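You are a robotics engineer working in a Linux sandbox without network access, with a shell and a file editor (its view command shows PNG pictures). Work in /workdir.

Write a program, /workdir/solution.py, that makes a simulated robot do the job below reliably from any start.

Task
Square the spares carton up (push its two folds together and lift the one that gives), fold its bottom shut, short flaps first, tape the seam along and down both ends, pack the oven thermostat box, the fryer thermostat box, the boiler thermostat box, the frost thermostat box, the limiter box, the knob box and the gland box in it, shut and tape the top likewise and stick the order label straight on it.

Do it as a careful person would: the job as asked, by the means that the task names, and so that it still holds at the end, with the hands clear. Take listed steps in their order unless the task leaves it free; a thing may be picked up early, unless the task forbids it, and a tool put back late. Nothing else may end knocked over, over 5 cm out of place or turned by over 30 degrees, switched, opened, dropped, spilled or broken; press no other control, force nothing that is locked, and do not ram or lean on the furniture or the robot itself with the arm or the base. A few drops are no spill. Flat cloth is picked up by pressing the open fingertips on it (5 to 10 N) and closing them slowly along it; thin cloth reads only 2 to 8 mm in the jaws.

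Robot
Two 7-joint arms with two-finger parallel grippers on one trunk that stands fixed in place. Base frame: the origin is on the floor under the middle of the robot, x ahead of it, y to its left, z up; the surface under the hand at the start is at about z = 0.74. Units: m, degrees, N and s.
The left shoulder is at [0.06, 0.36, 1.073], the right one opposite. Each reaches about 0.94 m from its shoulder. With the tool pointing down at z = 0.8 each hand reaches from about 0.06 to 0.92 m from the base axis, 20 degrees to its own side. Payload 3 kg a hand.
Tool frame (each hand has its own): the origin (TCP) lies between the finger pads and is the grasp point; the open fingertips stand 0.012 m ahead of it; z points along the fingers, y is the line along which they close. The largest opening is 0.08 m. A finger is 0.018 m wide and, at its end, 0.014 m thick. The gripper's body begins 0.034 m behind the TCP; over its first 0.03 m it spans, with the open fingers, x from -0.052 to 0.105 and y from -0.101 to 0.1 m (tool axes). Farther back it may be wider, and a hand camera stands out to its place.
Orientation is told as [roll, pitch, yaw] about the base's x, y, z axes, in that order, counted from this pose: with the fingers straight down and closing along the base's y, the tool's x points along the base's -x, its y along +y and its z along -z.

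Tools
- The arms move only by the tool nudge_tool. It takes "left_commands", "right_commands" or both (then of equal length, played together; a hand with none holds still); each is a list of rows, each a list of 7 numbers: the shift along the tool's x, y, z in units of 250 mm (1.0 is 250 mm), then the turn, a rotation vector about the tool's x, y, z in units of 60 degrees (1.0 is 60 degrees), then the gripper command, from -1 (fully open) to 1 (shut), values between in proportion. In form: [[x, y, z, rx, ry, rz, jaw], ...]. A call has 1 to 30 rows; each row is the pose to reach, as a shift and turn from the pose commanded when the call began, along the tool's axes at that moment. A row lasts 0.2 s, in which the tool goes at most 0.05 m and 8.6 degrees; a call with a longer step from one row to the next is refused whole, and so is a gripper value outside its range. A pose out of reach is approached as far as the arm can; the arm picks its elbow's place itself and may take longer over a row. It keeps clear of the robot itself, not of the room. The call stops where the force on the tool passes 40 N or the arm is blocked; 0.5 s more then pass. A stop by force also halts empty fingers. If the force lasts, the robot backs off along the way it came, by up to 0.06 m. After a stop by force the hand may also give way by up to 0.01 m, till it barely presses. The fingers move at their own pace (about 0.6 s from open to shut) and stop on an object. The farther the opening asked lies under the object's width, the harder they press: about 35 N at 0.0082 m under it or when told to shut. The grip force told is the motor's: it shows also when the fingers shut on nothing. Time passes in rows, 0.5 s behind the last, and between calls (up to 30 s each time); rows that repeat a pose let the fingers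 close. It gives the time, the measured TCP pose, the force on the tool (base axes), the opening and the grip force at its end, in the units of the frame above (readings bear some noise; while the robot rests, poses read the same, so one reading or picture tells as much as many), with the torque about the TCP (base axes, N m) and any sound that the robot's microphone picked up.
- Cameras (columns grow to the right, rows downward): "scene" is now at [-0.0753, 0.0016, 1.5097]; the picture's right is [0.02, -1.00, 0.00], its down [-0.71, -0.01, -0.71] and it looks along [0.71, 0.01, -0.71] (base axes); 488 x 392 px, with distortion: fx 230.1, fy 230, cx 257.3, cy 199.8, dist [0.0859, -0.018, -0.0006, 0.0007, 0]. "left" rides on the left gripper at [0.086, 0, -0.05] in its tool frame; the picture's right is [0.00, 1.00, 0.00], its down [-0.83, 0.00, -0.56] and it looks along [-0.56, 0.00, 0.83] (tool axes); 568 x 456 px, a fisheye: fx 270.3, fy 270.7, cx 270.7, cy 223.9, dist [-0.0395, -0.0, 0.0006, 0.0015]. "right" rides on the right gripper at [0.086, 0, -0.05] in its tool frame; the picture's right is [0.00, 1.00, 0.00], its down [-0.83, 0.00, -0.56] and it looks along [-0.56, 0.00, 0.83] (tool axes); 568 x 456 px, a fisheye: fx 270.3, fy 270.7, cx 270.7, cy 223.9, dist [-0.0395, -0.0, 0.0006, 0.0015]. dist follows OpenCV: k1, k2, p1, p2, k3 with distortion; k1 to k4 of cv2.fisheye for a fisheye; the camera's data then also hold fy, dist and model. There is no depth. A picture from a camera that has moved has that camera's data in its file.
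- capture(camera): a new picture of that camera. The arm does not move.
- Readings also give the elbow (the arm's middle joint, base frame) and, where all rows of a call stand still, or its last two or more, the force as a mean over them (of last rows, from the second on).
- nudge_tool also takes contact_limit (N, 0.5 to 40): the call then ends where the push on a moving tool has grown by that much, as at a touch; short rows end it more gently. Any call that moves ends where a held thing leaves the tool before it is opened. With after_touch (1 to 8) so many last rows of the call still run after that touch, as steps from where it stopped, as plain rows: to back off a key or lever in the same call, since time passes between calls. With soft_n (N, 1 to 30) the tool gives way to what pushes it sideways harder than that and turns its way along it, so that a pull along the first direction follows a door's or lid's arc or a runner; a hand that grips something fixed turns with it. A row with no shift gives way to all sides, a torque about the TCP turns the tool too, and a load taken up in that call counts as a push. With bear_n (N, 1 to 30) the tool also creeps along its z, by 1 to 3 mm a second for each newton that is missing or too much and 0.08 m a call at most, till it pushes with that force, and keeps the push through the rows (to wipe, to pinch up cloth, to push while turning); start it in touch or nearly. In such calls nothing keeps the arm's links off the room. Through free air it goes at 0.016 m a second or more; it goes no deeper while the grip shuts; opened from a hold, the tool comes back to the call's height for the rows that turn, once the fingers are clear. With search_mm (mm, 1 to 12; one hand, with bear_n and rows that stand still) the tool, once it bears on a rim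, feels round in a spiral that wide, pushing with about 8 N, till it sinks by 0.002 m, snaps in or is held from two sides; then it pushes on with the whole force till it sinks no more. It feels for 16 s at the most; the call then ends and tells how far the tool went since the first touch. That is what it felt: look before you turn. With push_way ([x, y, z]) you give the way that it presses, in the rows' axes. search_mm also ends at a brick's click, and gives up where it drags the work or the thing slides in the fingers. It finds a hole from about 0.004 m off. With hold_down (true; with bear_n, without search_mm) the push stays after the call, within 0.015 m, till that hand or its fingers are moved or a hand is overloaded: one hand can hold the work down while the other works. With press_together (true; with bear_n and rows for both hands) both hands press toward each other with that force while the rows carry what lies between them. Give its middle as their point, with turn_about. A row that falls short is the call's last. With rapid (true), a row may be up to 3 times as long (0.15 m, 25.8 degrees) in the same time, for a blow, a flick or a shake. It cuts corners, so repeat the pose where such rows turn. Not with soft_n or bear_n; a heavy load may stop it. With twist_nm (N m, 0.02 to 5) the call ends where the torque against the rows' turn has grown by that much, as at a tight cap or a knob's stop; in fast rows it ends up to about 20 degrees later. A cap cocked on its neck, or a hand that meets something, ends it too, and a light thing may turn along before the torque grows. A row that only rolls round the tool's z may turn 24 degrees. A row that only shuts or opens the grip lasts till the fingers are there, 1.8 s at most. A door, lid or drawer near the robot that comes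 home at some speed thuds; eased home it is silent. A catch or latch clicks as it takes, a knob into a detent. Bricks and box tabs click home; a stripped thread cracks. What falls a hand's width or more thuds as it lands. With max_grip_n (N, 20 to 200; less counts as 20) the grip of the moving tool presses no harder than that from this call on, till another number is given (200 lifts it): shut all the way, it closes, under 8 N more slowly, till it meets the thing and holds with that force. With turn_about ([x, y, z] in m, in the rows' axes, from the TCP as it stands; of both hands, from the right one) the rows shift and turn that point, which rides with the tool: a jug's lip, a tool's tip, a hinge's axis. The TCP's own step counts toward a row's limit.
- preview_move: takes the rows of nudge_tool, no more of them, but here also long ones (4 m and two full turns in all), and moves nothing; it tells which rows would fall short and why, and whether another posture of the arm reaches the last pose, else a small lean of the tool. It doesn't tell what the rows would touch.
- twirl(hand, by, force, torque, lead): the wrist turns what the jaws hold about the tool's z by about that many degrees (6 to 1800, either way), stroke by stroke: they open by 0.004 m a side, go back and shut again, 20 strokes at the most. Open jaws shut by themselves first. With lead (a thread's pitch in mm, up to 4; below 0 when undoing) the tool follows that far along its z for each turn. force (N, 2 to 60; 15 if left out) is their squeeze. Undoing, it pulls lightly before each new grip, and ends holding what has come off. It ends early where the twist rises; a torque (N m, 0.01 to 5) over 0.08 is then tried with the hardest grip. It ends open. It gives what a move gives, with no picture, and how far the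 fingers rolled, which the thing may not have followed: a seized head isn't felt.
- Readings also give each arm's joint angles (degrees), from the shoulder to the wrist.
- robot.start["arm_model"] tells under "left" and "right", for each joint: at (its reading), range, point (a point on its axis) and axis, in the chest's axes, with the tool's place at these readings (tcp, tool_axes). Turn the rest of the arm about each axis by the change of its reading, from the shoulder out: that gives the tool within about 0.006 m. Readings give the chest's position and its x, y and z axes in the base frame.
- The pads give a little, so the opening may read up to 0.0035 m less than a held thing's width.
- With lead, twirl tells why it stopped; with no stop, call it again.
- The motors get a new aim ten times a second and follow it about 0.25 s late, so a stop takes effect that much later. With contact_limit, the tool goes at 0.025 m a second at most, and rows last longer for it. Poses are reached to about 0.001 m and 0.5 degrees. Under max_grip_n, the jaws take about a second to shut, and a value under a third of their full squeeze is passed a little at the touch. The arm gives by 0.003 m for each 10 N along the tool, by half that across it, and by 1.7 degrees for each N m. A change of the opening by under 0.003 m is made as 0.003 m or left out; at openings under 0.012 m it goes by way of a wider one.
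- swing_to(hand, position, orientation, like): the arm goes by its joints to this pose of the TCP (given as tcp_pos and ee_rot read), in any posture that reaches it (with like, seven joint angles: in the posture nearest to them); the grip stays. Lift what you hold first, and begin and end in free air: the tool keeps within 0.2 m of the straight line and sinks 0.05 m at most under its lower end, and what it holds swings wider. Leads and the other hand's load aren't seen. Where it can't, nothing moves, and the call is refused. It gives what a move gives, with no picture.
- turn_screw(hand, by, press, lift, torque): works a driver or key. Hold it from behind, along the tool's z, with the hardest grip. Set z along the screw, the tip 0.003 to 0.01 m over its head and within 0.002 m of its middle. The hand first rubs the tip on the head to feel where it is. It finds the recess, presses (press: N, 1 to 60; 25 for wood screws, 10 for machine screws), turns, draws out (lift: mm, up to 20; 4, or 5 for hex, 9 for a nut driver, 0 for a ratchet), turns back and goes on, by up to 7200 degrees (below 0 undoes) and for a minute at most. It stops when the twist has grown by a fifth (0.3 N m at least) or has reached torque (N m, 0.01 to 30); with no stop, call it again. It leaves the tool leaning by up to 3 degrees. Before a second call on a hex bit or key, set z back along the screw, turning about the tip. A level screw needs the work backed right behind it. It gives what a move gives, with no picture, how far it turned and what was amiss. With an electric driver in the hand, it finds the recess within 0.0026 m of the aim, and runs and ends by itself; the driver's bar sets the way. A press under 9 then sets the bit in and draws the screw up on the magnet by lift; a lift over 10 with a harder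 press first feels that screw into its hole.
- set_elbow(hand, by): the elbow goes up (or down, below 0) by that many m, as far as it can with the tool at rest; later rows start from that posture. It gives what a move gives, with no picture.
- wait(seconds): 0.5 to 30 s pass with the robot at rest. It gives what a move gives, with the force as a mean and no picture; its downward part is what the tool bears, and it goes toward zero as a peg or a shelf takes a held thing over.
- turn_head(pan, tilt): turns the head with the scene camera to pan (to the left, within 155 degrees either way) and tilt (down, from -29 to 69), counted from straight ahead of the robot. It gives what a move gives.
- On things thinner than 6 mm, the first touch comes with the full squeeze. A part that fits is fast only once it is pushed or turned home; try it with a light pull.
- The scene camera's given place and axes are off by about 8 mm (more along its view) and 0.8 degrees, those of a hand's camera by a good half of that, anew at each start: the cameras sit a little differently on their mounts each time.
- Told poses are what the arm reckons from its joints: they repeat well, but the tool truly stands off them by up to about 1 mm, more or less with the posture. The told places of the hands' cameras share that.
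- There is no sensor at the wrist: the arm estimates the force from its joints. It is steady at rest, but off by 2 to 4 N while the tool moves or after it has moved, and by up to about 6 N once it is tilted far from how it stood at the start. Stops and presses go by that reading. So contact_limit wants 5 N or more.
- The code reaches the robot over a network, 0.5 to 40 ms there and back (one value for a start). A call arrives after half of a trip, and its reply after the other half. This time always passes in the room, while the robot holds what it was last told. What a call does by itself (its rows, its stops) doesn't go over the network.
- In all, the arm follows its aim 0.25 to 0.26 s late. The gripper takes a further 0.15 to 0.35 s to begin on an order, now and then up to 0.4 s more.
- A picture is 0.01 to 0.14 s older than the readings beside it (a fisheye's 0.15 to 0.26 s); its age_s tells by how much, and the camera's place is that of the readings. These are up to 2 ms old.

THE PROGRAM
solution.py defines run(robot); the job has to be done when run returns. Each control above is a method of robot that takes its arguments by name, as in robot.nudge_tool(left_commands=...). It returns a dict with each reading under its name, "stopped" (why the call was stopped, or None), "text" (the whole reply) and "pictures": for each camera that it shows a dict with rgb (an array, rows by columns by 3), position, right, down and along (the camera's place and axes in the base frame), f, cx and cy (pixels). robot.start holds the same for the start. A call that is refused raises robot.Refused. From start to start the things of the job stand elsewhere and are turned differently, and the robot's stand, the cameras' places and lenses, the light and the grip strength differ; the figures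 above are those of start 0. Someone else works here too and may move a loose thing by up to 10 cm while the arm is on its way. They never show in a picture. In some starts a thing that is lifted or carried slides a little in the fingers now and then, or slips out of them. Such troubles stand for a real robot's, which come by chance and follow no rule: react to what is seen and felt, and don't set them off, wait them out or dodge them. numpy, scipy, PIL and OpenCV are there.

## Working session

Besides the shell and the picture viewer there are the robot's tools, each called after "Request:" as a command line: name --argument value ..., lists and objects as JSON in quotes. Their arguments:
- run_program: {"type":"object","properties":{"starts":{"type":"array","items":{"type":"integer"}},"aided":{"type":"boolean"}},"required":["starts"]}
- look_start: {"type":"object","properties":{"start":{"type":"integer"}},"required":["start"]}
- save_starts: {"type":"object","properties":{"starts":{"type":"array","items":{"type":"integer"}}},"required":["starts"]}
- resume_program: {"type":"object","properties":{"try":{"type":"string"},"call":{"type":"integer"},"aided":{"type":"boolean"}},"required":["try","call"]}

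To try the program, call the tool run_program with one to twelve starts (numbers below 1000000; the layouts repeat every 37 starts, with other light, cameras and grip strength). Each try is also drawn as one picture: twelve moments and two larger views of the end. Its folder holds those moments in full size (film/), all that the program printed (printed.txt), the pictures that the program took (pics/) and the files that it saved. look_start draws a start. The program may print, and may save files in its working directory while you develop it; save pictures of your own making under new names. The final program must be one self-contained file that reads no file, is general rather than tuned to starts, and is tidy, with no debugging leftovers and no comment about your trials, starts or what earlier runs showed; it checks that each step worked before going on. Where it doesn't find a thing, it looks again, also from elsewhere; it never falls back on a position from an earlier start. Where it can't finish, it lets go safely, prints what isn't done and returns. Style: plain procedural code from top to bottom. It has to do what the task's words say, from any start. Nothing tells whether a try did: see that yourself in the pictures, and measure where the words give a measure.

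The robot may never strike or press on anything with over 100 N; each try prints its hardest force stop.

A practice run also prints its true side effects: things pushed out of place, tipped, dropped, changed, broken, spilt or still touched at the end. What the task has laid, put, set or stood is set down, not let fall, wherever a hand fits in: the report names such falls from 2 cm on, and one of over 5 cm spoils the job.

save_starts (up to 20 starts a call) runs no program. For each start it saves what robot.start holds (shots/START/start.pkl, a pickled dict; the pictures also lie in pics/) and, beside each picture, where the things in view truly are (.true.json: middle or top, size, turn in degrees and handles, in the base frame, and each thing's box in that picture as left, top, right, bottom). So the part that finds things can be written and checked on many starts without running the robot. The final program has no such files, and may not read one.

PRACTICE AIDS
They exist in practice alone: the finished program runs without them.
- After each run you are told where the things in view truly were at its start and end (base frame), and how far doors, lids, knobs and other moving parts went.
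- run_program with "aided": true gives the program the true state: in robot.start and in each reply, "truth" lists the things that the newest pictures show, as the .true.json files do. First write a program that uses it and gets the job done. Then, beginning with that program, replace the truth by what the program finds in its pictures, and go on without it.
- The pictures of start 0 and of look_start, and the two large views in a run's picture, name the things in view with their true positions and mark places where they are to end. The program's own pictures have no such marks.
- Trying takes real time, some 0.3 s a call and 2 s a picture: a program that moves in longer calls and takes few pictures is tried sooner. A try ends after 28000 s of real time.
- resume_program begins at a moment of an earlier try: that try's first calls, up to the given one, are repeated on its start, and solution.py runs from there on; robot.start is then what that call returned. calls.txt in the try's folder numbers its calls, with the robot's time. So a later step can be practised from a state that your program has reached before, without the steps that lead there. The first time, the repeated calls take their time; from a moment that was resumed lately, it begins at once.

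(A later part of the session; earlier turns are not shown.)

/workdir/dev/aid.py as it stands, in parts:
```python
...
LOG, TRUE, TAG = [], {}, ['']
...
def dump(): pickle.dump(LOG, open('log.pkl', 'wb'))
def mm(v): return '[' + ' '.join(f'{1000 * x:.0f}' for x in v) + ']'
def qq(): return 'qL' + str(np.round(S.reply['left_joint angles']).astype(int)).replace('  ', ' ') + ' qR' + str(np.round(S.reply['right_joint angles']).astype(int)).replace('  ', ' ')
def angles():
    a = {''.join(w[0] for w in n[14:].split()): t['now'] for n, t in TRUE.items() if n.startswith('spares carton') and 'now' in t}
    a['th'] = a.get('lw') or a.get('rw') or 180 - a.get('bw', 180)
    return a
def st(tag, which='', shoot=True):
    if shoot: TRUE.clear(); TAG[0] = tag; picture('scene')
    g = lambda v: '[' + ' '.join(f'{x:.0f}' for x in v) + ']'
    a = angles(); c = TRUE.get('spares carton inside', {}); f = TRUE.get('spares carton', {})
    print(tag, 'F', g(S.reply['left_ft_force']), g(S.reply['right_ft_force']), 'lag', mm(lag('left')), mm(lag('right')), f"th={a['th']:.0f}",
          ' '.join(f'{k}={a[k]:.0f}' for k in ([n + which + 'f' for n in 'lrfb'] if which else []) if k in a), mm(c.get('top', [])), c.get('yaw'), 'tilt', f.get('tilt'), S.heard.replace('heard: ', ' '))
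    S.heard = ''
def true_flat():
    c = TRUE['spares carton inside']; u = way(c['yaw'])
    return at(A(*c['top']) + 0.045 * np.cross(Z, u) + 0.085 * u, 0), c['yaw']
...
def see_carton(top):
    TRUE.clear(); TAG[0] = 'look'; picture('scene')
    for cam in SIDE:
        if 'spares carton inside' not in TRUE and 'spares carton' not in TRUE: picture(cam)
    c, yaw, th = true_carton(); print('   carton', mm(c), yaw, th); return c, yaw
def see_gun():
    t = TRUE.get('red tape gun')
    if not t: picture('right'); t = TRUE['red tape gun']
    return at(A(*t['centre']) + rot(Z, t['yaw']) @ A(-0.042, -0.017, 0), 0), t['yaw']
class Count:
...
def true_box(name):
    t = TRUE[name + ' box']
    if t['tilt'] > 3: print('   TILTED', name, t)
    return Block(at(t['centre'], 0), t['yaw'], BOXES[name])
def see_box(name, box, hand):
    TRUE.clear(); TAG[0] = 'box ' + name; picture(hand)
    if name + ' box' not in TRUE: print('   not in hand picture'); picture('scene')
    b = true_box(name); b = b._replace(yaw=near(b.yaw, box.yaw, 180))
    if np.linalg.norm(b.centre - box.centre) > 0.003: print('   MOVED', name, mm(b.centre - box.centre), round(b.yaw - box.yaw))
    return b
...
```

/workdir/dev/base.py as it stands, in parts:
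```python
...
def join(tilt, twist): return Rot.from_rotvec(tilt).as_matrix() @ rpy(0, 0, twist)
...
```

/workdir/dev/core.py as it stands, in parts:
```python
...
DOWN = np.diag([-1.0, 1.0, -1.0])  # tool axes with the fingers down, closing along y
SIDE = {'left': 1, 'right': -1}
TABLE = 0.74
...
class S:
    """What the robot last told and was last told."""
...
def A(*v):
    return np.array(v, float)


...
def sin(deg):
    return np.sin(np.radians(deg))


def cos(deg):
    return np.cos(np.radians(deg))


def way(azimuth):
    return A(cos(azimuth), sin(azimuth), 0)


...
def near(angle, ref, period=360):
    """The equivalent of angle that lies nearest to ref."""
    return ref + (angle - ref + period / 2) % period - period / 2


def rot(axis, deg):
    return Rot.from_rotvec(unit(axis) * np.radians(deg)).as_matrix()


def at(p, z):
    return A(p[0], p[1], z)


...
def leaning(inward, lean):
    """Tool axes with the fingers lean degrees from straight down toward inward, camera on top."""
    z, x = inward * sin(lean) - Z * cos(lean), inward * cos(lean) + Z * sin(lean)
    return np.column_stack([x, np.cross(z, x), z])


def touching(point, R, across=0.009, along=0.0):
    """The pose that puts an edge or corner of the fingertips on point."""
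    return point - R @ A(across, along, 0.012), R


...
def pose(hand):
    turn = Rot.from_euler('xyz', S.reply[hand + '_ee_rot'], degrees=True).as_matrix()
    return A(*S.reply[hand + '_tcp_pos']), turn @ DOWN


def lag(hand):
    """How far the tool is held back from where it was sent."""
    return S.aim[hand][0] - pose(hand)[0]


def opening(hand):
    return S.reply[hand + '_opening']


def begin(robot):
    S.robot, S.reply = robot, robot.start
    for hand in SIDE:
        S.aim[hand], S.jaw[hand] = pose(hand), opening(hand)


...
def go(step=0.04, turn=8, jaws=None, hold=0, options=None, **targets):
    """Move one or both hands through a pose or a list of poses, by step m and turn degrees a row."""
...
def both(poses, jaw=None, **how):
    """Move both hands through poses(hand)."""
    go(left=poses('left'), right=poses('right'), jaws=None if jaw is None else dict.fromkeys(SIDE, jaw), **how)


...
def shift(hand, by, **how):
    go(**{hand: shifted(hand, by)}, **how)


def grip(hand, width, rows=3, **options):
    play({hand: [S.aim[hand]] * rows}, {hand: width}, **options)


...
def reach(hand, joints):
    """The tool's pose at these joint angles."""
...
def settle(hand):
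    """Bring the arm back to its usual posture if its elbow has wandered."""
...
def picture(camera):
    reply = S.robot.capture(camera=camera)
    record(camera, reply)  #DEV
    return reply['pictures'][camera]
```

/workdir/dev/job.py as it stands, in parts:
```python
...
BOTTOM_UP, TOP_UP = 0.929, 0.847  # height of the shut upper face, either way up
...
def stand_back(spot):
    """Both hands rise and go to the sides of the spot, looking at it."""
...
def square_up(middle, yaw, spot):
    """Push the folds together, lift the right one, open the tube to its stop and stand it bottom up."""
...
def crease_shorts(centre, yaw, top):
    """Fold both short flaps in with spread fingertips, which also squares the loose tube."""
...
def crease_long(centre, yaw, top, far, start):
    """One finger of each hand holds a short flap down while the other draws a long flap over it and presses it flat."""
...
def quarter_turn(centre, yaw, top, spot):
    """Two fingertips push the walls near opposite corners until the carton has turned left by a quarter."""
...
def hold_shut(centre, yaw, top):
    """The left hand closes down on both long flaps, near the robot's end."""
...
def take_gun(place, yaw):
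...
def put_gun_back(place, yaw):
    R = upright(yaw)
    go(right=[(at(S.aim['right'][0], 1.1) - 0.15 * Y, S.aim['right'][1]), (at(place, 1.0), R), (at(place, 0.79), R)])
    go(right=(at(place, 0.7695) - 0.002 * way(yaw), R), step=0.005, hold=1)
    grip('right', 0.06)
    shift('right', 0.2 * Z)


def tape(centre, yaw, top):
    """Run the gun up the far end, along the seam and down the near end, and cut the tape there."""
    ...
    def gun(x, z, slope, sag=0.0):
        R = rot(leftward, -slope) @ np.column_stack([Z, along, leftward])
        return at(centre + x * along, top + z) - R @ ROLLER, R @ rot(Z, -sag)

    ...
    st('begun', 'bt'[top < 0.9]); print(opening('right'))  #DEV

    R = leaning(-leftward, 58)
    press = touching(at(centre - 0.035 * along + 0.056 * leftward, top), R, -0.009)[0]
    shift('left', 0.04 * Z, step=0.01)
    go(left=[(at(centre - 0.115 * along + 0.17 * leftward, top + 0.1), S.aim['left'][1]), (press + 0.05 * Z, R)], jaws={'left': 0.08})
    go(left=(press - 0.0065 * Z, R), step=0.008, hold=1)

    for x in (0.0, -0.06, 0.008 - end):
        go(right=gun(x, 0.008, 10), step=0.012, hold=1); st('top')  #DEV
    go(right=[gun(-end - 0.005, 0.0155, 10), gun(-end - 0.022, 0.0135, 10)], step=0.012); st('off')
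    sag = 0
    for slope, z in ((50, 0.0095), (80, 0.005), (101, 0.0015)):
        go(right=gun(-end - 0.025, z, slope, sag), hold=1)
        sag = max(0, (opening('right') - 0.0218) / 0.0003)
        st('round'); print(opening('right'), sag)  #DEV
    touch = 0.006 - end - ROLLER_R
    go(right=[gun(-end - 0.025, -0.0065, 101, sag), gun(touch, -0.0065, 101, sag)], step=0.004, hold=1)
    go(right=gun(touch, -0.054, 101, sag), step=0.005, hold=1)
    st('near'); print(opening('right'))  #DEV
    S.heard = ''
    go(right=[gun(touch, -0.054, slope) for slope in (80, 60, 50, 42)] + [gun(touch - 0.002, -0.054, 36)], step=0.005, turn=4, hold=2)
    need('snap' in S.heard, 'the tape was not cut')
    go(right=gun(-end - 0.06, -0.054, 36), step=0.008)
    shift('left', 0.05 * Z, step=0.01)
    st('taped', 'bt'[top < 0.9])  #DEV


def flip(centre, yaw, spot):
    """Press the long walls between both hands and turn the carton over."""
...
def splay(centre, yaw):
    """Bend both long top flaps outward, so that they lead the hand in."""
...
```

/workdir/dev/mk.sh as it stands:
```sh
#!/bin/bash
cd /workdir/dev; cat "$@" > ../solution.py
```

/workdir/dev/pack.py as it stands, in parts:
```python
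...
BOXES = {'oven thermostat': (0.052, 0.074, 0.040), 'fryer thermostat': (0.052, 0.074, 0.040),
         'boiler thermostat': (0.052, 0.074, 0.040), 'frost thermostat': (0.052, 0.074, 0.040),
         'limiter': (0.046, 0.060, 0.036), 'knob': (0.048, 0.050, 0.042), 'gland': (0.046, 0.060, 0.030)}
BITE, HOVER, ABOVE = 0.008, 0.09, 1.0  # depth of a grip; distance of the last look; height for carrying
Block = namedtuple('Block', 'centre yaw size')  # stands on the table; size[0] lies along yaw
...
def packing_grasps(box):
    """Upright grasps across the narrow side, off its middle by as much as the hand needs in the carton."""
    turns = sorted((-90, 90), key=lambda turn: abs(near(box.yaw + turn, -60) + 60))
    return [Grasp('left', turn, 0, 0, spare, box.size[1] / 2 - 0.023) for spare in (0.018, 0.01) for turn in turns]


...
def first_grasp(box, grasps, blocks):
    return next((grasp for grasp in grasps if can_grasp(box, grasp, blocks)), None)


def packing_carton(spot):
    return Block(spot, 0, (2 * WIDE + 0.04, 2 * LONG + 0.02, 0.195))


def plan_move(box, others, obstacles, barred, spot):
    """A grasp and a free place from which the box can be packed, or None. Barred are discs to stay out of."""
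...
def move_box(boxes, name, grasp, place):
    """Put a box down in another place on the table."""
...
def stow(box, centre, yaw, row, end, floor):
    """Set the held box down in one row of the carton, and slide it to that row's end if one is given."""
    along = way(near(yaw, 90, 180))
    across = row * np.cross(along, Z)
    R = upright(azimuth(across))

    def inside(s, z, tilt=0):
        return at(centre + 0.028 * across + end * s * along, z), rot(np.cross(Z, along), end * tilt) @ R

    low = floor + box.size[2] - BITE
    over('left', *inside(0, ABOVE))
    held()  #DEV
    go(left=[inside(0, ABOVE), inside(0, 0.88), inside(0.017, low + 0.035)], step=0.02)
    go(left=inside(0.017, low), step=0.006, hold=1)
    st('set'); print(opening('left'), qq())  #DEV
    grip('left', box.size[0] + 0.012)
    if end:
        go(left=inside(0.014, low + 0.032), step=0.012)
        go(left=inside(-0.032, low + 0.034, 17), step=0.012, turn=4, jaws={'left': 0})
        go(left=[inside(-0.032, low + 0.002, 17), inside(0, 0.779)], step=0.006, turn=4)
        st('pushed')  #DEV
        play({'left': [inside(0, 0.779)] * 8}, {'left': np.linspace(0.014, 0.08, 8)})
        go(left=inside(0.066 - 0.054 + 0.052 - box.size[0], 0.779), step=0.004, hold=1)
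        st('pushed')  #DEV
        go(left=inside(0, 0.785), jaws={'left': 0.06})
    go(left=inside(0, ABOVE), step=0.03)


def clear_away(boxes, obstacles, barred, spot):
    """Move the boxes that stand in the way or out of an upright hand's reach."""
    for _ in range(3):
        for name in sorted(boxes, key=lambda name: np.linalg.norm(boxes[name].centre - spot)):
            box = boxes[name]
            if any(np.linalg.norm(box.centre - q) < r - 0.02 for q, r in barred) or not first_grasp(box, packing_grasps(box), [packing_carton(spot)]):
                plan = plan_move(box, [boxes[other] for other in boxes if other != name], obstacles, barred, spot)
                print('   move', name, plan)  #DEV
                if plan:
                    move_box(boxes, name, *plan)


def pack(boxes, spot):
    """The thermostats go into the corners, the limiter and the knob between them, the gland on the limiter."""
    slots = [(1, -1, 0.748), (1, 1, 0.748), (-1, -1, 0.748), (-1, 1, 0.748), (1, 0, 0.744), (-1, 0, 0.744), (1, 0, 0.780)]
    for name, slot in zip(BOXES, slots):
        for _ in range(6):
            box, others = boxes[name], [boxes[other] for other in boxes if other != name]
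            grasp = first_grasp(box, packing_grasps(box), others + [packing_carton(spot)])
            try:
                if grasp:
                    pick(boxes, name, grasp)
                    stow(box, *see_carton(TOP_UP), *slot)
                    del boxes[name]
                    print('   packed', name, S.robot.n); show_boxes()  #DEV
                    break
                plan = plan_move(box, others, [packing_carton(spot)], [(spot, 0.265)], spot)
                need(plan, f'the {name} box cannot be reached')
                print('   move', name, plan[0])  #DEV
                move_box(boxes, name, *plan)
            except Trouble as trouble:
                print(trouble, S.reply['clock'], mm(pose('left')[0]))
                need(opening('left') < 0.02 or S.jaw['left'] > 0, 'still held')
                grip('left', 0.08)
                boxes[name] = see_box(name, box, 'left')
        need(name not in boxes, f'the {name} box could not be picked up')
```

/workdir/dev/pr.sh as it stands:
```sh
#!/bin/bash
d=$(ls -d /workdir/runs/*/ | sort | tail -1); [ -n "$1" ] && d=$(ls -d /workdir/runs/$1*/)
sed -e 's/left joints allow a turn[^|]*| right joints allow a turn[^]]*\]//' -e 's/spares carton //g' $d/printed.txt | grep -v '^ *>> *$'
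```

```bash
cd /workdir/dev
cat > label.py <<'E'


# ---------------------------------------------------------------- the label

LABEL_Z, LABEL_GRIP = 0.815, A(-0.052, -0.030, 0)  # its height on the feeder; where it is pinched, from its middle


def sideways(heading, dip):
    """Tool axes of a hand that points along heading, dip degrees down, and closes from above and below."""
    z, x = way(heading) * cos(dip) - Z * sin(dip), way(heading + 90)
    return np.column_stack([x, np.cross(z, x), z])


def take_label(centre, heading):
    """Pinch the corner that stands out from the feeder and peel the label off."""
    R, p = sideways(heading + 75, 33), at(centre, LABEL_Z + 0.005) + rot(Z, heading) @ LABEL_GRIP
    before = p - 0.04 * way(heading + 75)
    go(right=[(at(S.aim['right'][0], 1.02), S.aim['right'][1]), (at(before, 1.0), R)], jaws={'right': 0.03})
    settle('right')
    go(right=(before, R), step=0.03)
    go(right=(p, R), step=0.01, hold=1)
    lb('in')  #DEV
    grip('right', 0, 3, max_grip_n=20)
    lb('shut')  #DEV
    go(right=[(p + 0.035 * Z, R), (p + 0.105 * Z + 0.02 * way(heading), R), (p + 0.145 * Z + 0.02 * way(heading), R)], step=0.005)
    lb('up')  #DEV


def stick_label(centre, yaw, top):
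    """Lay the label on the right flap, hold its far half down, let go of it and wipe it flat."""
    heading = near(yaw, 0, 180)
    frame, R = rot(Z, heading), sideways(heading + 75, 0)

    def on_top(x, y, z):
        return at(centre, top) + frame @ A(x, y - 0.044, z)

    def pinch(z, back=0.0):
        return on_top(*LABEL_GRIP[:2], z) - back * R[:, 2], R

    go(right=[(at(S.aim['right'][0], 1.0), S.aim['right'][1]), pinch(1.0 - top, 0.12)])
    settle('right')
    go(right=pinch(0.08), step=0.03)
    lb('over')  #DEV
    go(right=pinch(0.022), step=0.005, hold=1)
    lb('laid')  #DEV
    P = leaning(-frame[:, 1], 25)
    go(left=[(at(S.aim['left'][0], 1.0), S.aim['left'][1]), touching(on_top(0.025, 0.01, 0.1), P, -0.009)], jaws={'left': 0})
    settle('left')
    go(left=touching(on_top(0.025, 0.01, 0.02), P, -0.009), step=0.02)
    go(left=touching(on_top(0.025, 0.01, -0.003), P, -0.009), step=0.005, hold=1)
    lb('pressed')  #DEV
    go(right=pinch(0.028), jaws={'right': 0.02}, hold=3)
    lb('open')  #DEV
    go(right=pinch(0.03, 0.036), step=0.004)
    lb('out')  #DEV
    go(right=[pinch(0.06, 0.06), pinch(0.16, 0.16)], step=0.03)
    for y in (0.01, -0.012, 0.03, -0.028):
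        go(left=[touching(on_top(x, y, z), P, -0.009) for x, z in ((0.025, 0.012), (0.025, -0.003), (-0.05, -0.003), (0.05, -0.003), (0.05, 0.012))], step=0.008)
        lb('wiped')  #DEV
E
cat >> aid.py <<'E'
def see_label():
    TRUE.clear(); TAG[0] = 'label'; picture('scene')
    if 'order label' not in TRUE: picture('right')
    t = TRUE['order label']; return at(t['centre'], 0), near(t['yaw'] + 90, 0, 180)
def lb(tag):
    TRUE.clear(); TAG[0] = 'label ' + tag; picture('scene'); picture('left'); t = TRUE.get('order label', {}); g = lambda v: '[' + ' '.join(f'{x:.0f}' for x in v) + ']'
    print(tag, 'F', g(S.reply['left_ft_force']), g(S.reply['right_ft_force']), 'lag', mm(lag('left')), mm(lag('right')), opening('right'), mm(t.get('centre', [])), t.get('yaw'), t.get('tilt'), t.get('foot_top_z'), S.heard); S.heard = ''
E
python3 - <<'E'
s=open('pack.py').read()
s=s.replace("go(left=inside(0.066 - 0.054 + 0.052 - box.size[0], 0.779), step=0.004, hold=1)","go(left=inside(0.042, 0.779), step=0.006, hold=1)")
s=s.replace("go(left=inside(0, 0.785), jaws={'left': 0.06})\n    go(left=inside(0, ABOVE), step=0.03)","go(left=inside(0.034, 0.785), jaws={'left': 0.06})\n    shift('left', (ABOVE - S.aim['left'][0][2]) * Z, step=0.03)")
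a=s.index('def clear_away'); b=s.index('def pack(')
s=s[:a]+'''def clear_away(boxes, obstacles, barred, spot):
    """Move the boxes that stand in the way or out of an upright hand's reach."""
    for _ in range(4):
        for name in sorted(boxes, key=lambda name: np.linalg.norm(boxes[name].centre - spot)):
            box = boxes[name]
            if any(np.linalg.norm(box.centre - q) < r - 0.02 for q, r in barred) or not first_grasp(box, packing_grasps(box), [packing_carton(spot)]):
                plan = plan_move(box, [boxes[other] for other in boxes if other != name], obstacles, barred, spot)
                print('   move', name, plan and (tuple(plan[0]), mm(plan[1].centre), plan[1].yaw))  #DEV
                if plan:
                    try:
                        move_box(boxes, name, *plan)
                    except Trouble as trouble:
                        print(trouble, S.reply['clock'], mm(pose(plan[0].hand)[0]))
                        grip(plan[0].hand, 0.08)
                        boxes[name] = see_box(name, box, plan[0].hand)


'''+s[b:]
open('pack.py','w').write(s)
s=open('job.py').read()
s=s.replace('''    for x in (0.0, -0.06, 0.008 - end):
        go(right=gun(x, 0.008, 10), step=0.012, hold=1); st('top')  #DEV
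    go(right=[gun(-end - 0.005, 0.0155, 10), gun(-end - 0.022, 0.0135, 10)], step=0.012); st('off')
''','''    go(right=gun(0.008 - end, 0.008, 10), step=0.012, hold=1)
    st('top')  #DEV
    go(right=[gun(-end - 0.005, 0.0155, 10), gun(-end - 0.022, 0.0135, 10)], step=0.012)
''').replace("        st('round'); print(opening('right'), sag)  #DEV\n","").replace("st('near'); print(opening('right'))","st('near'); print(opening('right'), sag)")
open('job.py','w').write(s)
E
cat > main.py <<'E'

FROM, CALL, UNTIL = 'start', 0, 'end'
SPOT, GUN = A(0.63, -0.08, 0), None
def run(robot):
    global SPOT, GUN
    robot = Count(robot, CALL); begin(robot); on = [False]
    def stage(name):
        if name == FROM: on[0] = True
        if on[0]: print('==', name, 'call', robot.n, 't', S.reply['clock'])
        if name == UNTIL: on[0] = False
        return on[0]
    def all_boxes():
        TRUE.clear(); picture('scene'); picture('left'); picture('right'); return {k: true_box(k) for k in BOXES}
    try:
        if stage('start'):
            go(left=(A(0.45, 0.45, 1.1), DOWN), right=(A(0.45, -0.45, 1.1), DOWN)); boxes = all_boxes()
            middle, yaw = true_flat(); GUN = see_gun(); SPOT = A(0.63, max(np.clip(middle[1] - 0.03, -0.08, 0.08), GUN[0][1] + 0.31), 0); print(SPOT, GUN)
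            clear_away(boxes, [Block(middle, yaw, (0.41, 0.275, 0.016))], [(SPOT, 0.265), (middle - 0.205 * way(yaw), 0.09)], SPOT)
            go(left=(A(0.45, 0.45, 1.1), DOWN), right=(A(0.45, -0.45, 1.1), DOWN))
        if stage('square'):
            picture('scene'); square_up(*true_flat(), SPOT); stand_back(SPOT)
        if stage('shorts'):
            crease_shorts(*see_carton(BOTTOM_UP), BOTTOM_UP); stand_back(SPOT)
        if stage('trap'):
            crease_long(*see_carton(BOTTOM_UP), BOTTOM_UP, False, 40); stand_back(SPOT)
            crease_long(*see_carton(BOTTOM_UP), BOTTOM_UP, True, 70); stand_back(SPOT)
        if stage('turn1'):
            quarter_turn(*see_carton(BOTTOM_UP), BOTTOM_UP, SPOT); stand_back(SPOT)
        if stage('tape1'):
            c = see_carton(BOTTOM_UP); GUN = see_gun(); take_gun(*GUN); hold_shut(*c, BOTTOM_UP); tape(*c, BOTTOM_UP); put_gun_back(*GUN); stand_back(SPOT)
        if stage('flip'):
            flip(*see_carton(BOTTOM_UP), SPOT); stand_back(SPOT)
        if stage('splay'):
            splay(*see_carton(TOP_UP)); stand_back(SPOT)
        if stage('turn2'):
            quarter_turn(*see_carton(TOP_UP), TOP_UP, SPOT); stand_back(SPOT)
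        if stage('pack'):
            pack(all_boxes(), SPOT); stand_back(SPOT)
        if stage('trap2'):
            crease_long(*see_carton(TOP_UP), TOP_UP, False, 0); stand_back(SPOT)
            crease_long(*see_carton(TOP_UP), TOP_UP, True, 70); stand_back(SPOT)
        if stage('turn3'):
            quarter_turn(*see_carton(TOP_UP), TOP_UP, SPOT); stand_back(SPOT)
        if stage('tape2'):
            c = see_carton(TOP_UP); GUN = see_gun(); take_gun(*GUN); hold_shut(*c, TOP_UP); tape(*c, TOP_UP); put_gun_back(*GUN); stand_back(SPOT)
        if stage('label'):
            take_label(*see_label()); stick_label(*see_carton(TOP_UP), TOP_UP); stand_back(SPOT); lb('done'); picture('right')
        stage('end')
    except Trouble as e: print('TROUBLE', e, qq()); st('end', 'b')
    finally: dump()
E
cat > m.sh <<'E'
#!/bin/bash
# m.sh FROM CALL UNTIL [spot y]
cd /workdir/dev
sed -i "s/^FROM, CALL, UNTIL = .*/FROM, CALL, UNTIL = '$1', $2, '$3'/" main.py
[ -n "$4" ] && sed -i "s/^SPOT, GUN = .*/SPOT, GUN = A(0.63, $4, 0), None/" main.py
./mk.sh core.py aid.py job.py pack.py label.py main.py
E
chmod +x m.sh; ./m.sh start 0 end
```

```text
(no output)
```

Request:
run_program --starts '[5]' --aided true

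```text
start 5: the program ran to its end; ended at 53 s after 29 calls; force stops 1, the hardest at 40 N; side effects: sp carton right is still touched; sp carton left is still touched; picture: runs/066_start5/film.png
truly, at the start (base frame, m): spares carton middle [0.635, 0.07, 0.742], turned -90.0 degrees; oven thermostat box middle [0.53, 0.245, 0.76], turned -113.0 degrees; spares carton inside top [0.59, 0.07, 0.828], turned -90.0 degrees; fryer thermostat box middle [0.645, 0.265, 0.76], turned -93.0 degrees; boiler thermostat box middle [0.841, 0.105, 0.76], turned 126.0 degrees; frost thermostat box middle [0.593, 0.42, 0.76], turned 90.0 degrees; limiter box middle [0.909, 0.337, 0.758], turned 97.0 degrees; knob box middle [0.897, 0.27, 0.761], turned -177.0 degrees; gland box middle [0.822, 0.192, 0.755], turned 82.0 degrees; order label middle [0.675, -0.485, 0.815], turned -90.0 degrees; spares carton back bottom flap middle [0.541, -0.1, 0.752], turned to 0.0 degrees (shut 90.0, open 0.0); spares carton back wall middle [0.635, -0.1, 0.752], turned to 178.0 degrees (shut 90.0, open 0.0); spares carton front bottom flap middle [0.541, 0.07, 0.742], turned to 0.0 degrees (shut 90.0, open 0.0); spares carton back top flap middle [0.729, -0.1, 0.752], turned to 0.0 degrees (shut 90.0, open 0.0); red tape gun middle [0.654, -0.325, 0.769], turned 0.0 degrees; spares carton left bottom flap middle [0.545, 0.105, 0.749], turned to 0.0 degrees (shut 90.0, open 0.0)
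truly, at the end (base frame, m): spares carton middle [0.635, 0.065, 0.775], turned -90.0 degrees; oven thermostat box middle [0.53, 0.245, 0.76], turned -113.0 degrees; spares carton inside top [0.591, 0.042, 0.858], turned -90.0 degrees; fryer thermostat box middle [0.645, 0.265, 0.76], turned -93.0 degrees; boiler thermostat box middle [0.7, 0.481, 0.76], turned 0.0 degrees; frost thermostat box middle [0.593, 0.42, 0.76], turned 90.0 degrees; limiter box middle [0.909, 0.337, 0.758], turned 97.0 degrees; knob box middle [0.897, 0.27, 0.761], turned -177.0 degrees; gland box middle [0.822, 0.192, 0.755], turned 82.0 degrees; order label middle [0.675, -0.485, 0.815], turned -90.0 degrees; spares carton left wall middle [0.635, 0.11, 0.858], turned to 49.1 degrees (shut 90.0, open 0.0); spares carton right wall middle [0.636, -0.123, 0.789], turned to 49.1 degrees (shut 90.0, open 0.0); spares carton left bottom flap middle [0.545, 0.11, 0.858], turned to -0.0 degrees (shut 90.0, open 0.0); spares carton right bottom flap middle [0.546, -0.123, 0.789], turned to -0.0 degrees (shut 90.0, open 0.0); spares carton back wall middle [0.635, -0.078, 0.872], turned to 130.9 degrees (shut 90.0, open 0.0); spares carton left top flap middle [0.725, 0.11, 0.858], turned to 0.0 degrees (shut 90.0, open 0.0)
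truly, parts that move: spares carton back bottom flap turns from 90 (shut) to 0 (open) degrees: 0 at the start, 0 to 0 on the way, 0 at the end; spares carton back wall turns from 90 (shut) to 0 (open) degrees: 178 at the start, 130.9 to 178 on the way, 130.9 at the end; spares carton front bottom flap turns from 90 (shut) to 0 (open) degrees: 0 at the start, 0 to 0 on the way, -0 at the end; spares carton back top flap turns from 90 (shut) to 0 (open) degrees: 0 at the start, 0 to 0 on the way, 0 at the end; spares carton left bottom flap turns from 90 (shut) to 0 (open) degrees: 0 at the start, 0 to 0 on the way, -0 at the end; spares carton left top flap turns from 90 (shut) to 0 (open) degrees: 0 at the start, 0 to 0 on the way, 0 at the end; spares carton front top flap turns from 90 (shut) to 0 (open) degrees: 0 at the start, 0 to 0 on the way, 0 at the end; spares carton left wall turns from 90 (shut) to 0 (open) degrees: 2 at the start, 2 to 49.1 on the way, 49.1 at the end
== start call 0 t 0.0
[ 0.63  -0.032  0.   ] (array([ 0.612, -0.342,  0.   ]), 0.0)
   move boiler thermostat (('left', -90, 15, 0, 0.018, 0), '[700 480 0]', 0)
   gripped boiler thermostat 0.0511 18.7 qL[ 19 77  3 40 -19 56 65] qR[ 5 -28 -16 142 -8 66 -6] 13.3
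placed F [-2 0 -0] [0 -1 -0] lag [0 -1 0] [-0 0 0] th=2  [590 70 828] -90.0 tilt None 
   move knob None
   move limiter None
   move knob None
   move limiter None
   move knob None
   move limiter None
   move knob None
   move limiter None
== square call 17 t 38.1
low F [-2 -2 -1] [-0 -2 -1] lag [0 -0 0] [0 0 1] th=2  [590 70 828] -90.0 tilt None 
push F [0 18 0] [1 -19 -1] lag [-1 -9 0] [-0 10 1] th=2  [592 69 829] -90.0 tilt None 
open F [-1 28 -4] [0 -30 2] lag [-2 -14 2] [-3 14 -0] th=2  [592 87 880] -90.0 tilt None 
qL[-21 37 32 122 -11 24 -74] qR[ 18 26 -5 122 24 32 -97]
   elbow left None qL[ 1 32 12 122 18 25 -94] qR[ 19 26 -5 122 24 32 -96] [-2 -14 2]
TROUBLE stopped in row 5 (right hand): the force on the tool passed its limit at 40 N (the readings are from after the stop); the commanded pose is now the measured one qL[ -5  30  19 122  25  27 -100] qR[ 16  25  -2 122  28  32 -100]
end F [-1 1 -2] [-0 -3 -1] lag [0 0 0] [0 0 0] th=49 lbf=-0 rbf=-0 [591 42 858] -90.0 tilt 16
```

```bash
cd /workdir/dev; ./pr.sh 054 | head -16 | cut -c1-200; ./pr.sh 053 | head -12 | cut -c1-200; ./pr.sh 052 | head -12 | cut -c1-200; python3 lp.py 2.5 2 s-4: s:170,110,370,260
```

```text
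== start call 0 t 0.0
[ 0.63 -0.08  0.  ] (array([ 0.61494727, -0.41217481,  0.        ]), 3.0)
low F [0 -1 3] [0 -3 1] lag [-0 0 -0] [0 -0 0] th=2  [585 -2 828] -80.0 tilt 0 
push F [-3 20 4] [4 -19 0] lag [-0 -8 0] [-2 10 -1] th=2  [586 -2 828] -80.0 tilt 0 
open F [1 6 0] [1 -8 -0] lag [-0 -3 -0] [-1 3 -1] th=40  [588 -18 848] -80.0 tilt 10 
qL[ 7 31 16 125 16 18 -75] qR[  6  30  1 114  17  38 -107]
open F [0 2 1] [0 -2 -1] lag [0 -0 -0] [0 -1 -1] th=90  [599 -86 898] -80.0 tilt 35 
qL[ -27  31  53 126  53  18 -112] qR[ -7  27  11 110  40  56 -124]
   elbow left None qL[ -10  24  35 124  67  27 -119] qR[ -7  27  11 110  41  56 -125] [-0 -0 -0]
open F [1 4 2] [1 -5 -2] lag [-0 -1 -0] [-1 2 0] th=135  [610 -145 903] -80.0 tilt 46 
qL[ -16  31  43 118  87  33 -138] qR[ -13  30  18 108  57  67 -132]
   elbow left None qL[  8  25  16 118  95  44 -138] qR[ -13  30  18 109  57  67 -132] [-0 -1 -0]
clasp F [-0 10 2] [1 -11 -2] lag [-1 -5 0] [-2 6 -0] th=135  [612 -145 903] -80.0 tilt 46 
rolled F [3 12 -1] [-1 -13 -1] lag [-3 -6 0] [-2 5 1] th=135  [587 -139 1005] -136.0 tilt 90 
qL[ 2 42 13 94 74 94 -45] qR[-16 43 16 93 59 106 -46]
down F [-1 13 2] [3 -12 -2] lag [-1 -6 1] [-2 7 0] th=135  [628 -145 922] -114.0 tilt 90 
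== start call 0 t 0.0
[ 0.63 -0.08  0.  ] (array([ 0.61494727, -0.41217481,  0.        ]), 3.0)
low F [0 -1 2] [0 -3 1] lag [0 -1 -0] [-0 0 0] th=2  [585 -2 828] -80.0 tilt 0 
push F [-3 21 4] [4 -20 0] lag [-0 -8 0] [-2 10 -1] th=2  [586 -2 828] -80.0 tilt 0 
open F [2 6 1] [2 -8 0] lag [-1 -3 0] [-1 3 -1] th=40  [589 -18 848] -80.0 tilt 10 
qL[ 7 31 16 125 16 18 -75] qR[  6  30  1 114  17  38 -107]
open F [1 2 1] [0 -2 -2] lag [-0 -0 -0] [-0 -0 -0] th=90  [600 -86 898] -80.0 tilt 35 
qL[ -27  31  53 126  52  18 -111] qR[ -9  27  12 110  40  56 -124]
   elbow left None qL[ -11  24  35 124  66  27 -119] qR[ -9  27  12 110  40  56 -124] [-1 -1 -0]
open F [0 4 2] [1 -5 -3] lag [-0 -1 1] [-1 2 -0] th=135  [610 -145 903] -80.0 tilt 46 
qL[ -16  31  43 118  87  33 -139] qR[ -13  30  17 108  57  68 -132]
   elbow left None qL[  8  25  16 118  95  44 -138] qR[ -13  30  17 108  57  68 -132] [-0 -1 1]
== start call 0 t 0.0
[ 0.63 -0.08  0.  ] (array([ 0.61494727, -0.41217481,  0.        ]), 3.0)
low F [0 -0 3] [0 -3 1] lag [-0 -0 0] [0 -0 0] th=2  [585 -2 828] -80.0 tilt 0 
push F [-4 20 4] [4 -20 -0] lag [-0 -8 0] [-1 9 -1] th=2  [586 -2 828] -80.0 tilt 0 
open F [1 7 2] [2 -8 1] lag [-0 -3 0] [-1 3 -1] th=39  [588 -18 848] -80.0 tilt 10 
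open F [2 2 1] [0 -2 -2] lag [0 0 -0] [-0 -0 1] th=90  [599 -86 897] -80.0 tilt 35 
   !! stopped in row 9 (left hand): the force on the tool passed its limit at 40 N (the readings are from after the stop); the commanded pose is now the measured one []
TROUBLE stopped qL[ -42  64  72 119  73  19 -150] qR[ -16  34  19 106  61  74 -136]
end F [3 2 1] [-1 -2 -1] lag [0 0 0] [0 0 0] th=133 lbf=0 rbf=0 bbf=0 [618 -141 889] -79.0 tilt 51 
/workdir/runs/066_start5/ 4 (750, 1000, 3)
```

View /workdir/view/a.png

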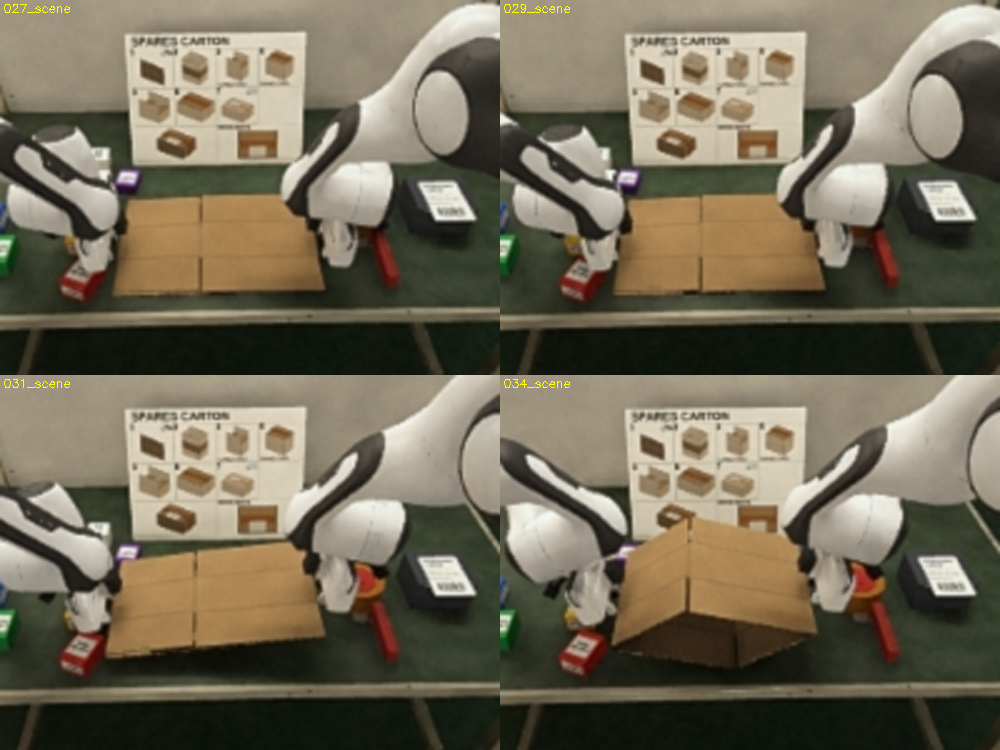

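```bash
cd /workdir/dev; cat > q1.py <<'E'

def run(robot):
    robot = Count(robot, 17); begin(robot)
    try:
        picture('scene'); middle, yaw = true_flat(); u = way(yaw); middle = middle - 0.018 * np.cross(Z, u)
        def edge(hand, s, z, lean):
            return touching(at(middle, TABLE + z) - SIDE[hand] * (0.205 + s) * u, leaning(SIDE[hand] * u, lean) @ rot(Z, 180), -0.009)
        both(lambda h: edge(h, 0.015, 0.12, 9), jaw=0.03)
        for hand in SIDE: settle(hand)
        both(lambda h: edge(h, 0.01, 0.02, 9), step=0.02)
        for (ll, lz, rl, rz) in VARIANTS:
            go(left=edge('left', 0.003, 0.008, ll), right=edge('right', 0.01, 0.01, rl), step=0.004)
            go(left=edge('left', 0.003, lz, ll), right=edge('right', 0.01, rz, rl), step=0.002, hold=2); st('low', shoot=False)
            go(left=edge('left', -0.003, lz, ll), right=edge('right', -0.009, rz, rl), step=0.003, hold=2); st('push', shoot=False)
            go(right=edge('right', -0.009, rz + 0.008, rl), step=0.002, hold=2); st('lift')
            for k in range(1, 7):
                if lag('right') @ -u < 0.003: break
                go(right=edge('right', -0.009 - 0.0035 * k, rz + 0.008 + 0.003 * k, rl), step=0.002, hold=2); st(f'more {k}', shoot=False)
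            st('end')
            if lag('right') @ -u < 0.003: break
            go(left=edge('left', 0.003, lz, ll), right=edge('right', -0.005, rz, rl), step=0.003)
    except Trouble as e: print('TROUBLE', e, qq()); st('end', 'b')
VARIANTS = [(10, 0.0025, 8, 0.007), (10, 0.0025, 20, 0.009)]
E
./mk.sh core.py aid.py job.py q1.py
```

```text
(no output)
```

Request:
resume_program --try "066_start5" --call 17 --aided true

```text
start 5: the program ran to its end; ended at 70 s after 22 calls; force stops 0; side effects: sp carton is still touched; sp gun is still touched; picture: runs/067_start5/film.png
truly, at the start (base frame, m): spares carton middle [0.635, 0.07, 0.742], turned -90.0 degrees; oven thermostat box middle [0.53, 0.245, 0.76], turned -113.0 degrees; spares carton inside top [0.59, 0.07, 0.828], turned -90.0 degrees; fryer thermostat box middle [0.645, 0.265, 0.76], turned -93.0 degrees; boiler thermostat box middle [0.841, 0.105, 0.76], turned 126.0 degrees; frost thermostat box middle [0.593, 0.42, 0.76], turned 90.0 degrees; limiter box middle [0.909, 0.337, 0.758], turned 97.0 degrees; knob box middle [0.897, 0.27, 0.761], turned -177.0 degrees; gland box middle [0.822, 0.192, 0.755], turned 82.0 degrees; order label middle [0.675, -0.485, 0.815], turned -90.0 degrees; spares carton back bottom flap middle [0.541, -0.1, 0.752], turned to 0.0 degrees (shut 90.0, open 0.0); spares carton back wall middle [0.635, -0.1, 0.752], turned to 178.0 degrees (shut 90.0, open 0.0); spares carton front bottom flap middle [0.541, 0.07, 0.742], turned to 0.0 degrees (shut 90.0, open 0.0); spares carton back top flap middle [0.729, -0.1, 0.752], turned to 0.0 degrees (shut 90.0, open 0.0); red tape gun middle [0.654, -0.325, 0.769], turned 0.0 degrees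; spares carton left bottom flap middle [0.545, 0.105, 0.749], turned to 0.0 degrees (shut 90.0, open 0.0)
truly, at the end (base frame, m): spares carton middle [0.636, 0.069, 0.742], turned -90.0 degrees; oven thermostat box middle [0.53, 0.245, 0.76], turned -113.0 degrees; spares carton inside top [0.591, 0.069, 0.828], turned -90.0 degrees; fryer thermostat box middle [0.645, 0.265, 0.76], turned -93.0 degrees; boiler thermostat box middle [0.7, 0.481, 0.76], turned 0.0 degrees; frost thermostat box middle [0.593, 0.42, 0.76], turned 90.0 degrees; limiter box middle [0.909, 0.337, 0.758], turned 97.0 degrees; knob box middle [0.897, 0.27, 0.761], turned -177.0 degrees; gland box middle [0.822, 0.192, 0.755], turned 82.0 degrees; order label middle [0.675, -0.485, 0.815], turned -90.0 degrees; spares carton right wall middle [0.636, -0.137, 0.745], turned to 2.0 degrees (shut 90.0, open 0.0); spares carton left wall middle [0.636, 0.104, 0.749], turned to 2.0 degrees (shut 90.0, open 0.0); red tape gun middle [0.656, -0.32, 0.769], turned 1.0 degrees; spares carton right bottom flap middle [0.546, -0.137, 0.745], turned to -0.0 degrees (shut 90.0, open 0.0); spares carton left bottom flap middle [0.546, 0.104, 0.749], turned to -0.0 degrees (shut 90.0, open 0.0); spares carton back wall middle [0.636, -0.101, 0.752], turned to 178.0 degrees (shut 90.0, open 0.0)
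truly, parts that move: spares carton back bottom flap turns from 90 (shut) to 0 (open) degrees: 0 at the start, 0 to 0 on the way, -0 at the end; spares carton back wall turns from 90 (shut) to 0 (open) degrees: 178 at the start, 168.3 to 178 on the way, 178 at the end; spares carton front bottom flap turns from 90 (shut) to 0 (open) degrees: 0 at the start, 0 to 0 on the way, 0 at the end; spares carton back top flap turns from 90 (shut) to 0 (open) degrees: 0 at the start, 0 to 0 on the way, 0 at the end; spares carton left bottom flap turns from 90 (shut) to 0 (open) degrees: 0 at the start, 0 to 0 on the way, -0 at the end; spares carton left top flap turns from 90 (shut) to 0 (open) degrees: 0 at the start, 0 to 0 on the way, -0 at the end; spares carton front top flap turns from 90 (shut) to 0 (open) degrees: 0 at the start, 0 to 0 on the way, 0 at the end; spares carton left wall turns from 90 (shut) to 0 (open) degrees: 2 at the start, 2 to 11.7 on the way, 2 at the end
low F [-2 -2 5] [1 1 0] lag [0 -2 -1] [0 -0 -0] th=0  [590 70 828] -90.0 tilt 0 
push F [-0 10 4] [-0 -12 -1] lag [-1 -6 -1] [-0 5 1] th=0  [590 70 828] -90.0 tilt 0 
lift F [0 10 4] [-1 -11 -0] lag [-1 -6 -1] [-1 4 -0] th=2  [592 75 831] -90.0 tilt 1 
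more 1 F [-1 12 5] [-0 -13 0] lag [-2 -7 -1] [-0 6 0] th=2  [592 75 831] -90.0 tilt 1 
more 2 F [-1 16 5] [0 -16 -1] lag [-2 -9 -1] [-0 8 0] th=2  [592 75 831] -90.0 tilt 1 
more 3 F [-2 18 4] [0 -20 -0] lag [-2 -11 -1] [-0 10 0] th=2  [592 75 831] -90.0 tilt 1 
more 4 F [-2 18 5] [1 -24 1] lag [-2 -11 -1] [-1 11 -1] th=2  [592 75 831] -90.0 tilt 1 
more 5 F [-2 21 5] [-0 -28 1] lag [-2 -13 -1] [-2 13 -1] th=2  [592 75 831] -90.0 tilt 1 
more 6 F [-2 24 5] [-1 -30 2] lag [-2 -14 -1] [-2 14 -1] th=2  [592 75 831] -90.0 tilt 1 
end F [-2 24 5] [-1 -30 2] lag [-2 -14 -1] [-2 14 -1] th=12  [593 82 828] -90.0 tilt 0 
low F [-2 -1 5] [0 5 18] lag [0 -2 -1] [-3 -2 -10] th=12  [593 82 828] -90.0 tilt 0 
push F [-2 1 6] [0 -1 19] lag [-0 -2 -1] [-3 0 -10] th=12  [593 82 828] -90.0 tilt 0 
lift F [-2 1 6] [2 0 9] lag [-0 -2 -1] [-2 -0 -5] th=2  [591 69 828] -90.0 tilt 0 
end F [-2 1 6] [2 0 9] lag [-0 -2 -1] [-2 -0 -5] th=2  [591 69 828] -90.0 tilt 0
```

```bash
cd /workdir/dev; cat > q1.py <<'E'

def run(robot):
    robot = Count(robot, 17); begin(robot)
    try:
        picture('scene'); middle, yaw = true_flat(); u = way(yaw); middle = middle - 0.018 * np.cross(Z, u)
        def edge(hand, s, z, lean):
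            return touching(at(middle, TABLE + z) - SIDE[hand] * (0.205 + s) * u, leaning(SIDE[hand] * u, lean) @ rot(Z, 180), -0.009)
        both(lambda h: edge(h, 0.015, 0.12, 9), jaw=0.03)
        for hand in SIDE: settle(hand)
        both(lambda h: edge(h, 0.01, 0.02, 9), step=0.02)
        for (ll, lz, rl, rz) in VARIANTS:
            go(left=edge('left', 0.004, lz, ll), right=edge('right', 0.006, rz, rl), step=0.003, hold=2)
            out = [f"fz {S.reply['left_ft_force'][2]:.0f} {S.reply['right_ft_force'][2]:.0f}"]
            go(left=edge('left', -0.004, lz, ll), right=edge('right', -0.004, rz, rl), step=0.003, hold=1)
            for k in range(0, 5):
                go(left=edge('left', -0.004 - 0.003 * k, lz, ll), right=edge('right', -0.004 - 0.003 * k, rz + 0.013, rl), step=0.002, hold=1)
                TRUE.clear(); picture('scene'); th = angles()['th']
                out.append(f"P{-S.reply['right_ft_force'][1]:.0f}:{th:.1f}/{TRUE['spares carton inside']['top'][2]*1000-828:.0f}")
                if th > 4.5: break
            print(ll, lz, rl, rz, *out)
            go(left=edge('left', -0.002, lz, ll), right=edge('right', -0.002, rz, rl), step=0.004)
    except Trouble as e: print('TROUBLE', e, qq()); st('end', 'b')
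VARIANTS = [(ll, lz, 6.5, rz) for ll, lz in ((10, 0.0025), (9, 0.0045), (14, 0.004)) for rz in (0.004, 0.007, 0.009, 0.011)]
E
./mk.sh core.py aid.py job.py q1.py
```

```text
(no output)
```

Request:
resume_program --try "066_start5" --call 17 --aided true

```text
start 5: the program ran to its end; ended at 172 s after 145 calls; force stops 0; side effects: sp carton back is still touched; picture: runs/068_start5/film.png
truly, at the start (base frame, m): spares carton middle [0.635, 0.07, 0.742], turned -90.0 degrees; oven thermostat box middle [0.53, 0.245, 0.76], turned -113.0 degrees; spares carton inside top [0.59, 0.07, 0.828], turned -90.0 degrees; fryer thermostat box middle [0.645, 0.265, 0.76], turned -93.0 degrees; boiler thermostat box middle [0.841, 0.105, 0.76], turned 126.0 degrees; frost thermostat box middle [0.593, 0.42, 0.76], turned 90.0 degrees; limiter box middle [0.909, 0.337, 0.758], turned 97.0 degrees; knob box middle [0.897, 0.27, 0.761], turned -177.0 degrees; gland box middle [0.822, 0.192, 0.755], turned 82.0 degrees; order label middle [0.675, -0.485, 0.815], turned -90.0 degrees; spares carton back bottom flap middle [0.541, -0.1, 0.752], turned to 0.0 degrees (shut 90.0, open 0.0); spares carton back wall middle [0.635, -0.1, 0.752], turned to 178.0 degrees (shut 90.0, open 0.0); spares carton front bottom flap middle [0.541, 0.07, 0.742], turned to 0.0 degrees (shut 90.0, open 0.0); spares carton back top flap middle [0.729, -0.1, 0.752], turned to 0.0 degrees (shut 90.0, open 0.0); red tape gun middle [0.654, -0.325, 0.769], turned 0.0 degrees; spares carton left bottom flap middle [0.545, 0.105, 0.749], turned to 0.0 degrees (shut 90.0, open 0.0)
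truly, at the end (base frame, m): oven thermostat box middle [0.53, 0.245, 0.76], turned -113.0 degrees; spares carton inside top [0.594, 0.039, 0.831], turned -90.0 degrees; fryer thermostat box middle [0.645, 0.262, 0.76], turned -92.0 degrees; boiler thermostat box middle [0.7, 0.481, 0.76], turned 0.0 degrees; frost thermostat box middle [0.593, 0.42, 0.76], turned 90.0 degrees; limiter box middle [0.909, 0.337, 0.758], turned 97.0 degrees; knob box middle [0.897, 0.27, 0.761], turned -177.0 degrees; gland box middle [0.822, 0.192, 0.755], turned 82.0 degrees; order label middle [0.675, -0.485, 0.815], turned -90.0 degrees; spares carton right wall middle [0.639, -0.164, 0.743], turned to 2.0 degrees (shut 90.0, open 0.0); spares carton right bottom flap middle [0.549, -0.164, 0.743], turned to 0.0 degrees (shut 90.0, open 0.0); spares carton back wall middle [0.639, -0.129, 0.751], turned to 178.0 degrees (shut 90.0, open 0.0); red tape gun middle [0.654, -0.325, 0.769], turned 0.0 degrees; spares carton left wall middle [0.639, 0.076, 0.752], turned to 2.0 degrees (shut 90.0, open 0.0); spares carton back bottom flap middle [0.545, -0.129, 0.751], turned to 0.0 degrees (shut 90.0, open 0.0); spares carton left bottom flap middle [0.549, 0.076, 0.752], turned to 0.0 degrees (shut 90.0, open 0.0)
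truly, parts that move: spares carton back bottom flap turns from 90 (shut) to 0 (open) degrees: 0 at the start, 0 to 0 on the way, 0 at the end; spares carton back wall turns from 90 (shut) to 0 (open) degrees: 178 at the start, 173.8 to 178 on the way, 178 at the end; spares carton front bottom flap turns from 90 (shut) to 0 (open) degrees: 0 at the start, 0 to 0 on the way, 0 at the end; spares carton back top flap turns from 90 (shut) to 0 (open) degrees: 0 at the start, 0 to 0 on the way, 0 at the end; spares carton left bottom flap turns from 90 (shut) to 0 (open) degrees: 0 at the start, 0 to 0 on the way, 0 at the end; spares carton left wall turns from 90 (shut) to 0 (open) degrees: 2 at the start, 2 to 6.2 on the way, 2 at the end; spares carton right wall turns from 90 (shut) to 0 (open) degrees: 2 at the start, 2 to 6.2 on the way, 2 at the end; spares carton right bottom flap turns from 90 (shut) to 0 (open) degrees: -0 at the start, -0 to -0 on the way, 0 at the end
10 0.0025 6.5 0.004 fz 5 -0 P7:2.0/4 P13:2.0/4 P18:2.0/4 P24:6.2/0
10 0.0025 6.5 0.007 fz 3 -0 P7:2.2/3 P13:5.0/0
10 0.0025 6.5 0.009 fz 5 -0 P7:2.1/4 P12:5.8/0
10 0.0025 6.5 0.011 fz 4 -1 P-0:2.0/0 P0:2.0/0 P0:2.0/0 P-0:2.0/0 P1:2.0/0
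9 0.0045 6.5 0.004 fz -1 11 P-0:2.0/0 P-0:2.0/0 P-1:2.0/0 P-1:2.0/0 P1:2.0/0
9 0.0045 6.5 0.007 fz -0 5 P0:2.0/0 P1:2.0/0 P1:2.0/0 P1:2.0/0 P1:2.0/0
9 0.0045 6.5 0.009 fz 0 2 P-1:2.0/0 P1:2.0/0 P2:2.0/0 P1:2.0/0 P1:2.0/0
9 0.0045 6.5 0.011 fz -0 -0 P1:2.0/0 P1:2.0/0 P1:2.0/0 P0:2.0/0 P0:2.0/0
14 0.004 6.5 0.004 fz 5 12 P-0:2.0/0 P1:2.0/0 P-0:2.0/0 P0:2.0/0 P0:2.0/0
14 0.004 6.5 0.007 fz 6 5 P-0:2.0/0 P2:2.0/0 P2:2.0/0 P0:2.0/0 P0:2.0/0
14 0.004 6.5 0.009 fz 5 -1 P-0:2.0/0 P1:2.0/0 P0:2.0/0 P0:2.0/0 P2:2.0/0
14 0.004 6.5 0.011 fz 5 -0 P-0:2.0/0 P0:2.0/0 P0:2.0/0 P1:2.0/0 P0:2.0/0
```

```bash
cd /workdir/dev; python3 - <<'E'
s=open('q1.py').read()
s=s.replace("            go(left=edge('left', -0.002, lz, ll), right=edge('right', -0.002, rz, rl), step=0.004)\n","            go(left=edge('left', -0.002, lz, ll), right=edge('right', -0.002, rz, rl), step=0.004)\n            go(left=edge('left', 0.008, lz, ll), right=edge('right', 0.01, rz, rl), step=0.004); picture('scene'); middle = true_flat()[0] - 0.018 * np.cross(Z, u)\n")
s=s[:s.index('VARIANTS =')]+"VARIANTS = [(ll, lz, rl, rz) for ll, lz, rl in ((6, 0.001, 6.5), (9, 0.0045, 6.5), (13, 0.0035, 6.5), (10, 0.0025, 3)) for rz in (0.0055, 0.0075, 0.0095)]\n"
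open('q1.py','w').write(s)
E
./mk.sh core.py aid.py job.py q1.py
```

```text
(no output)
```

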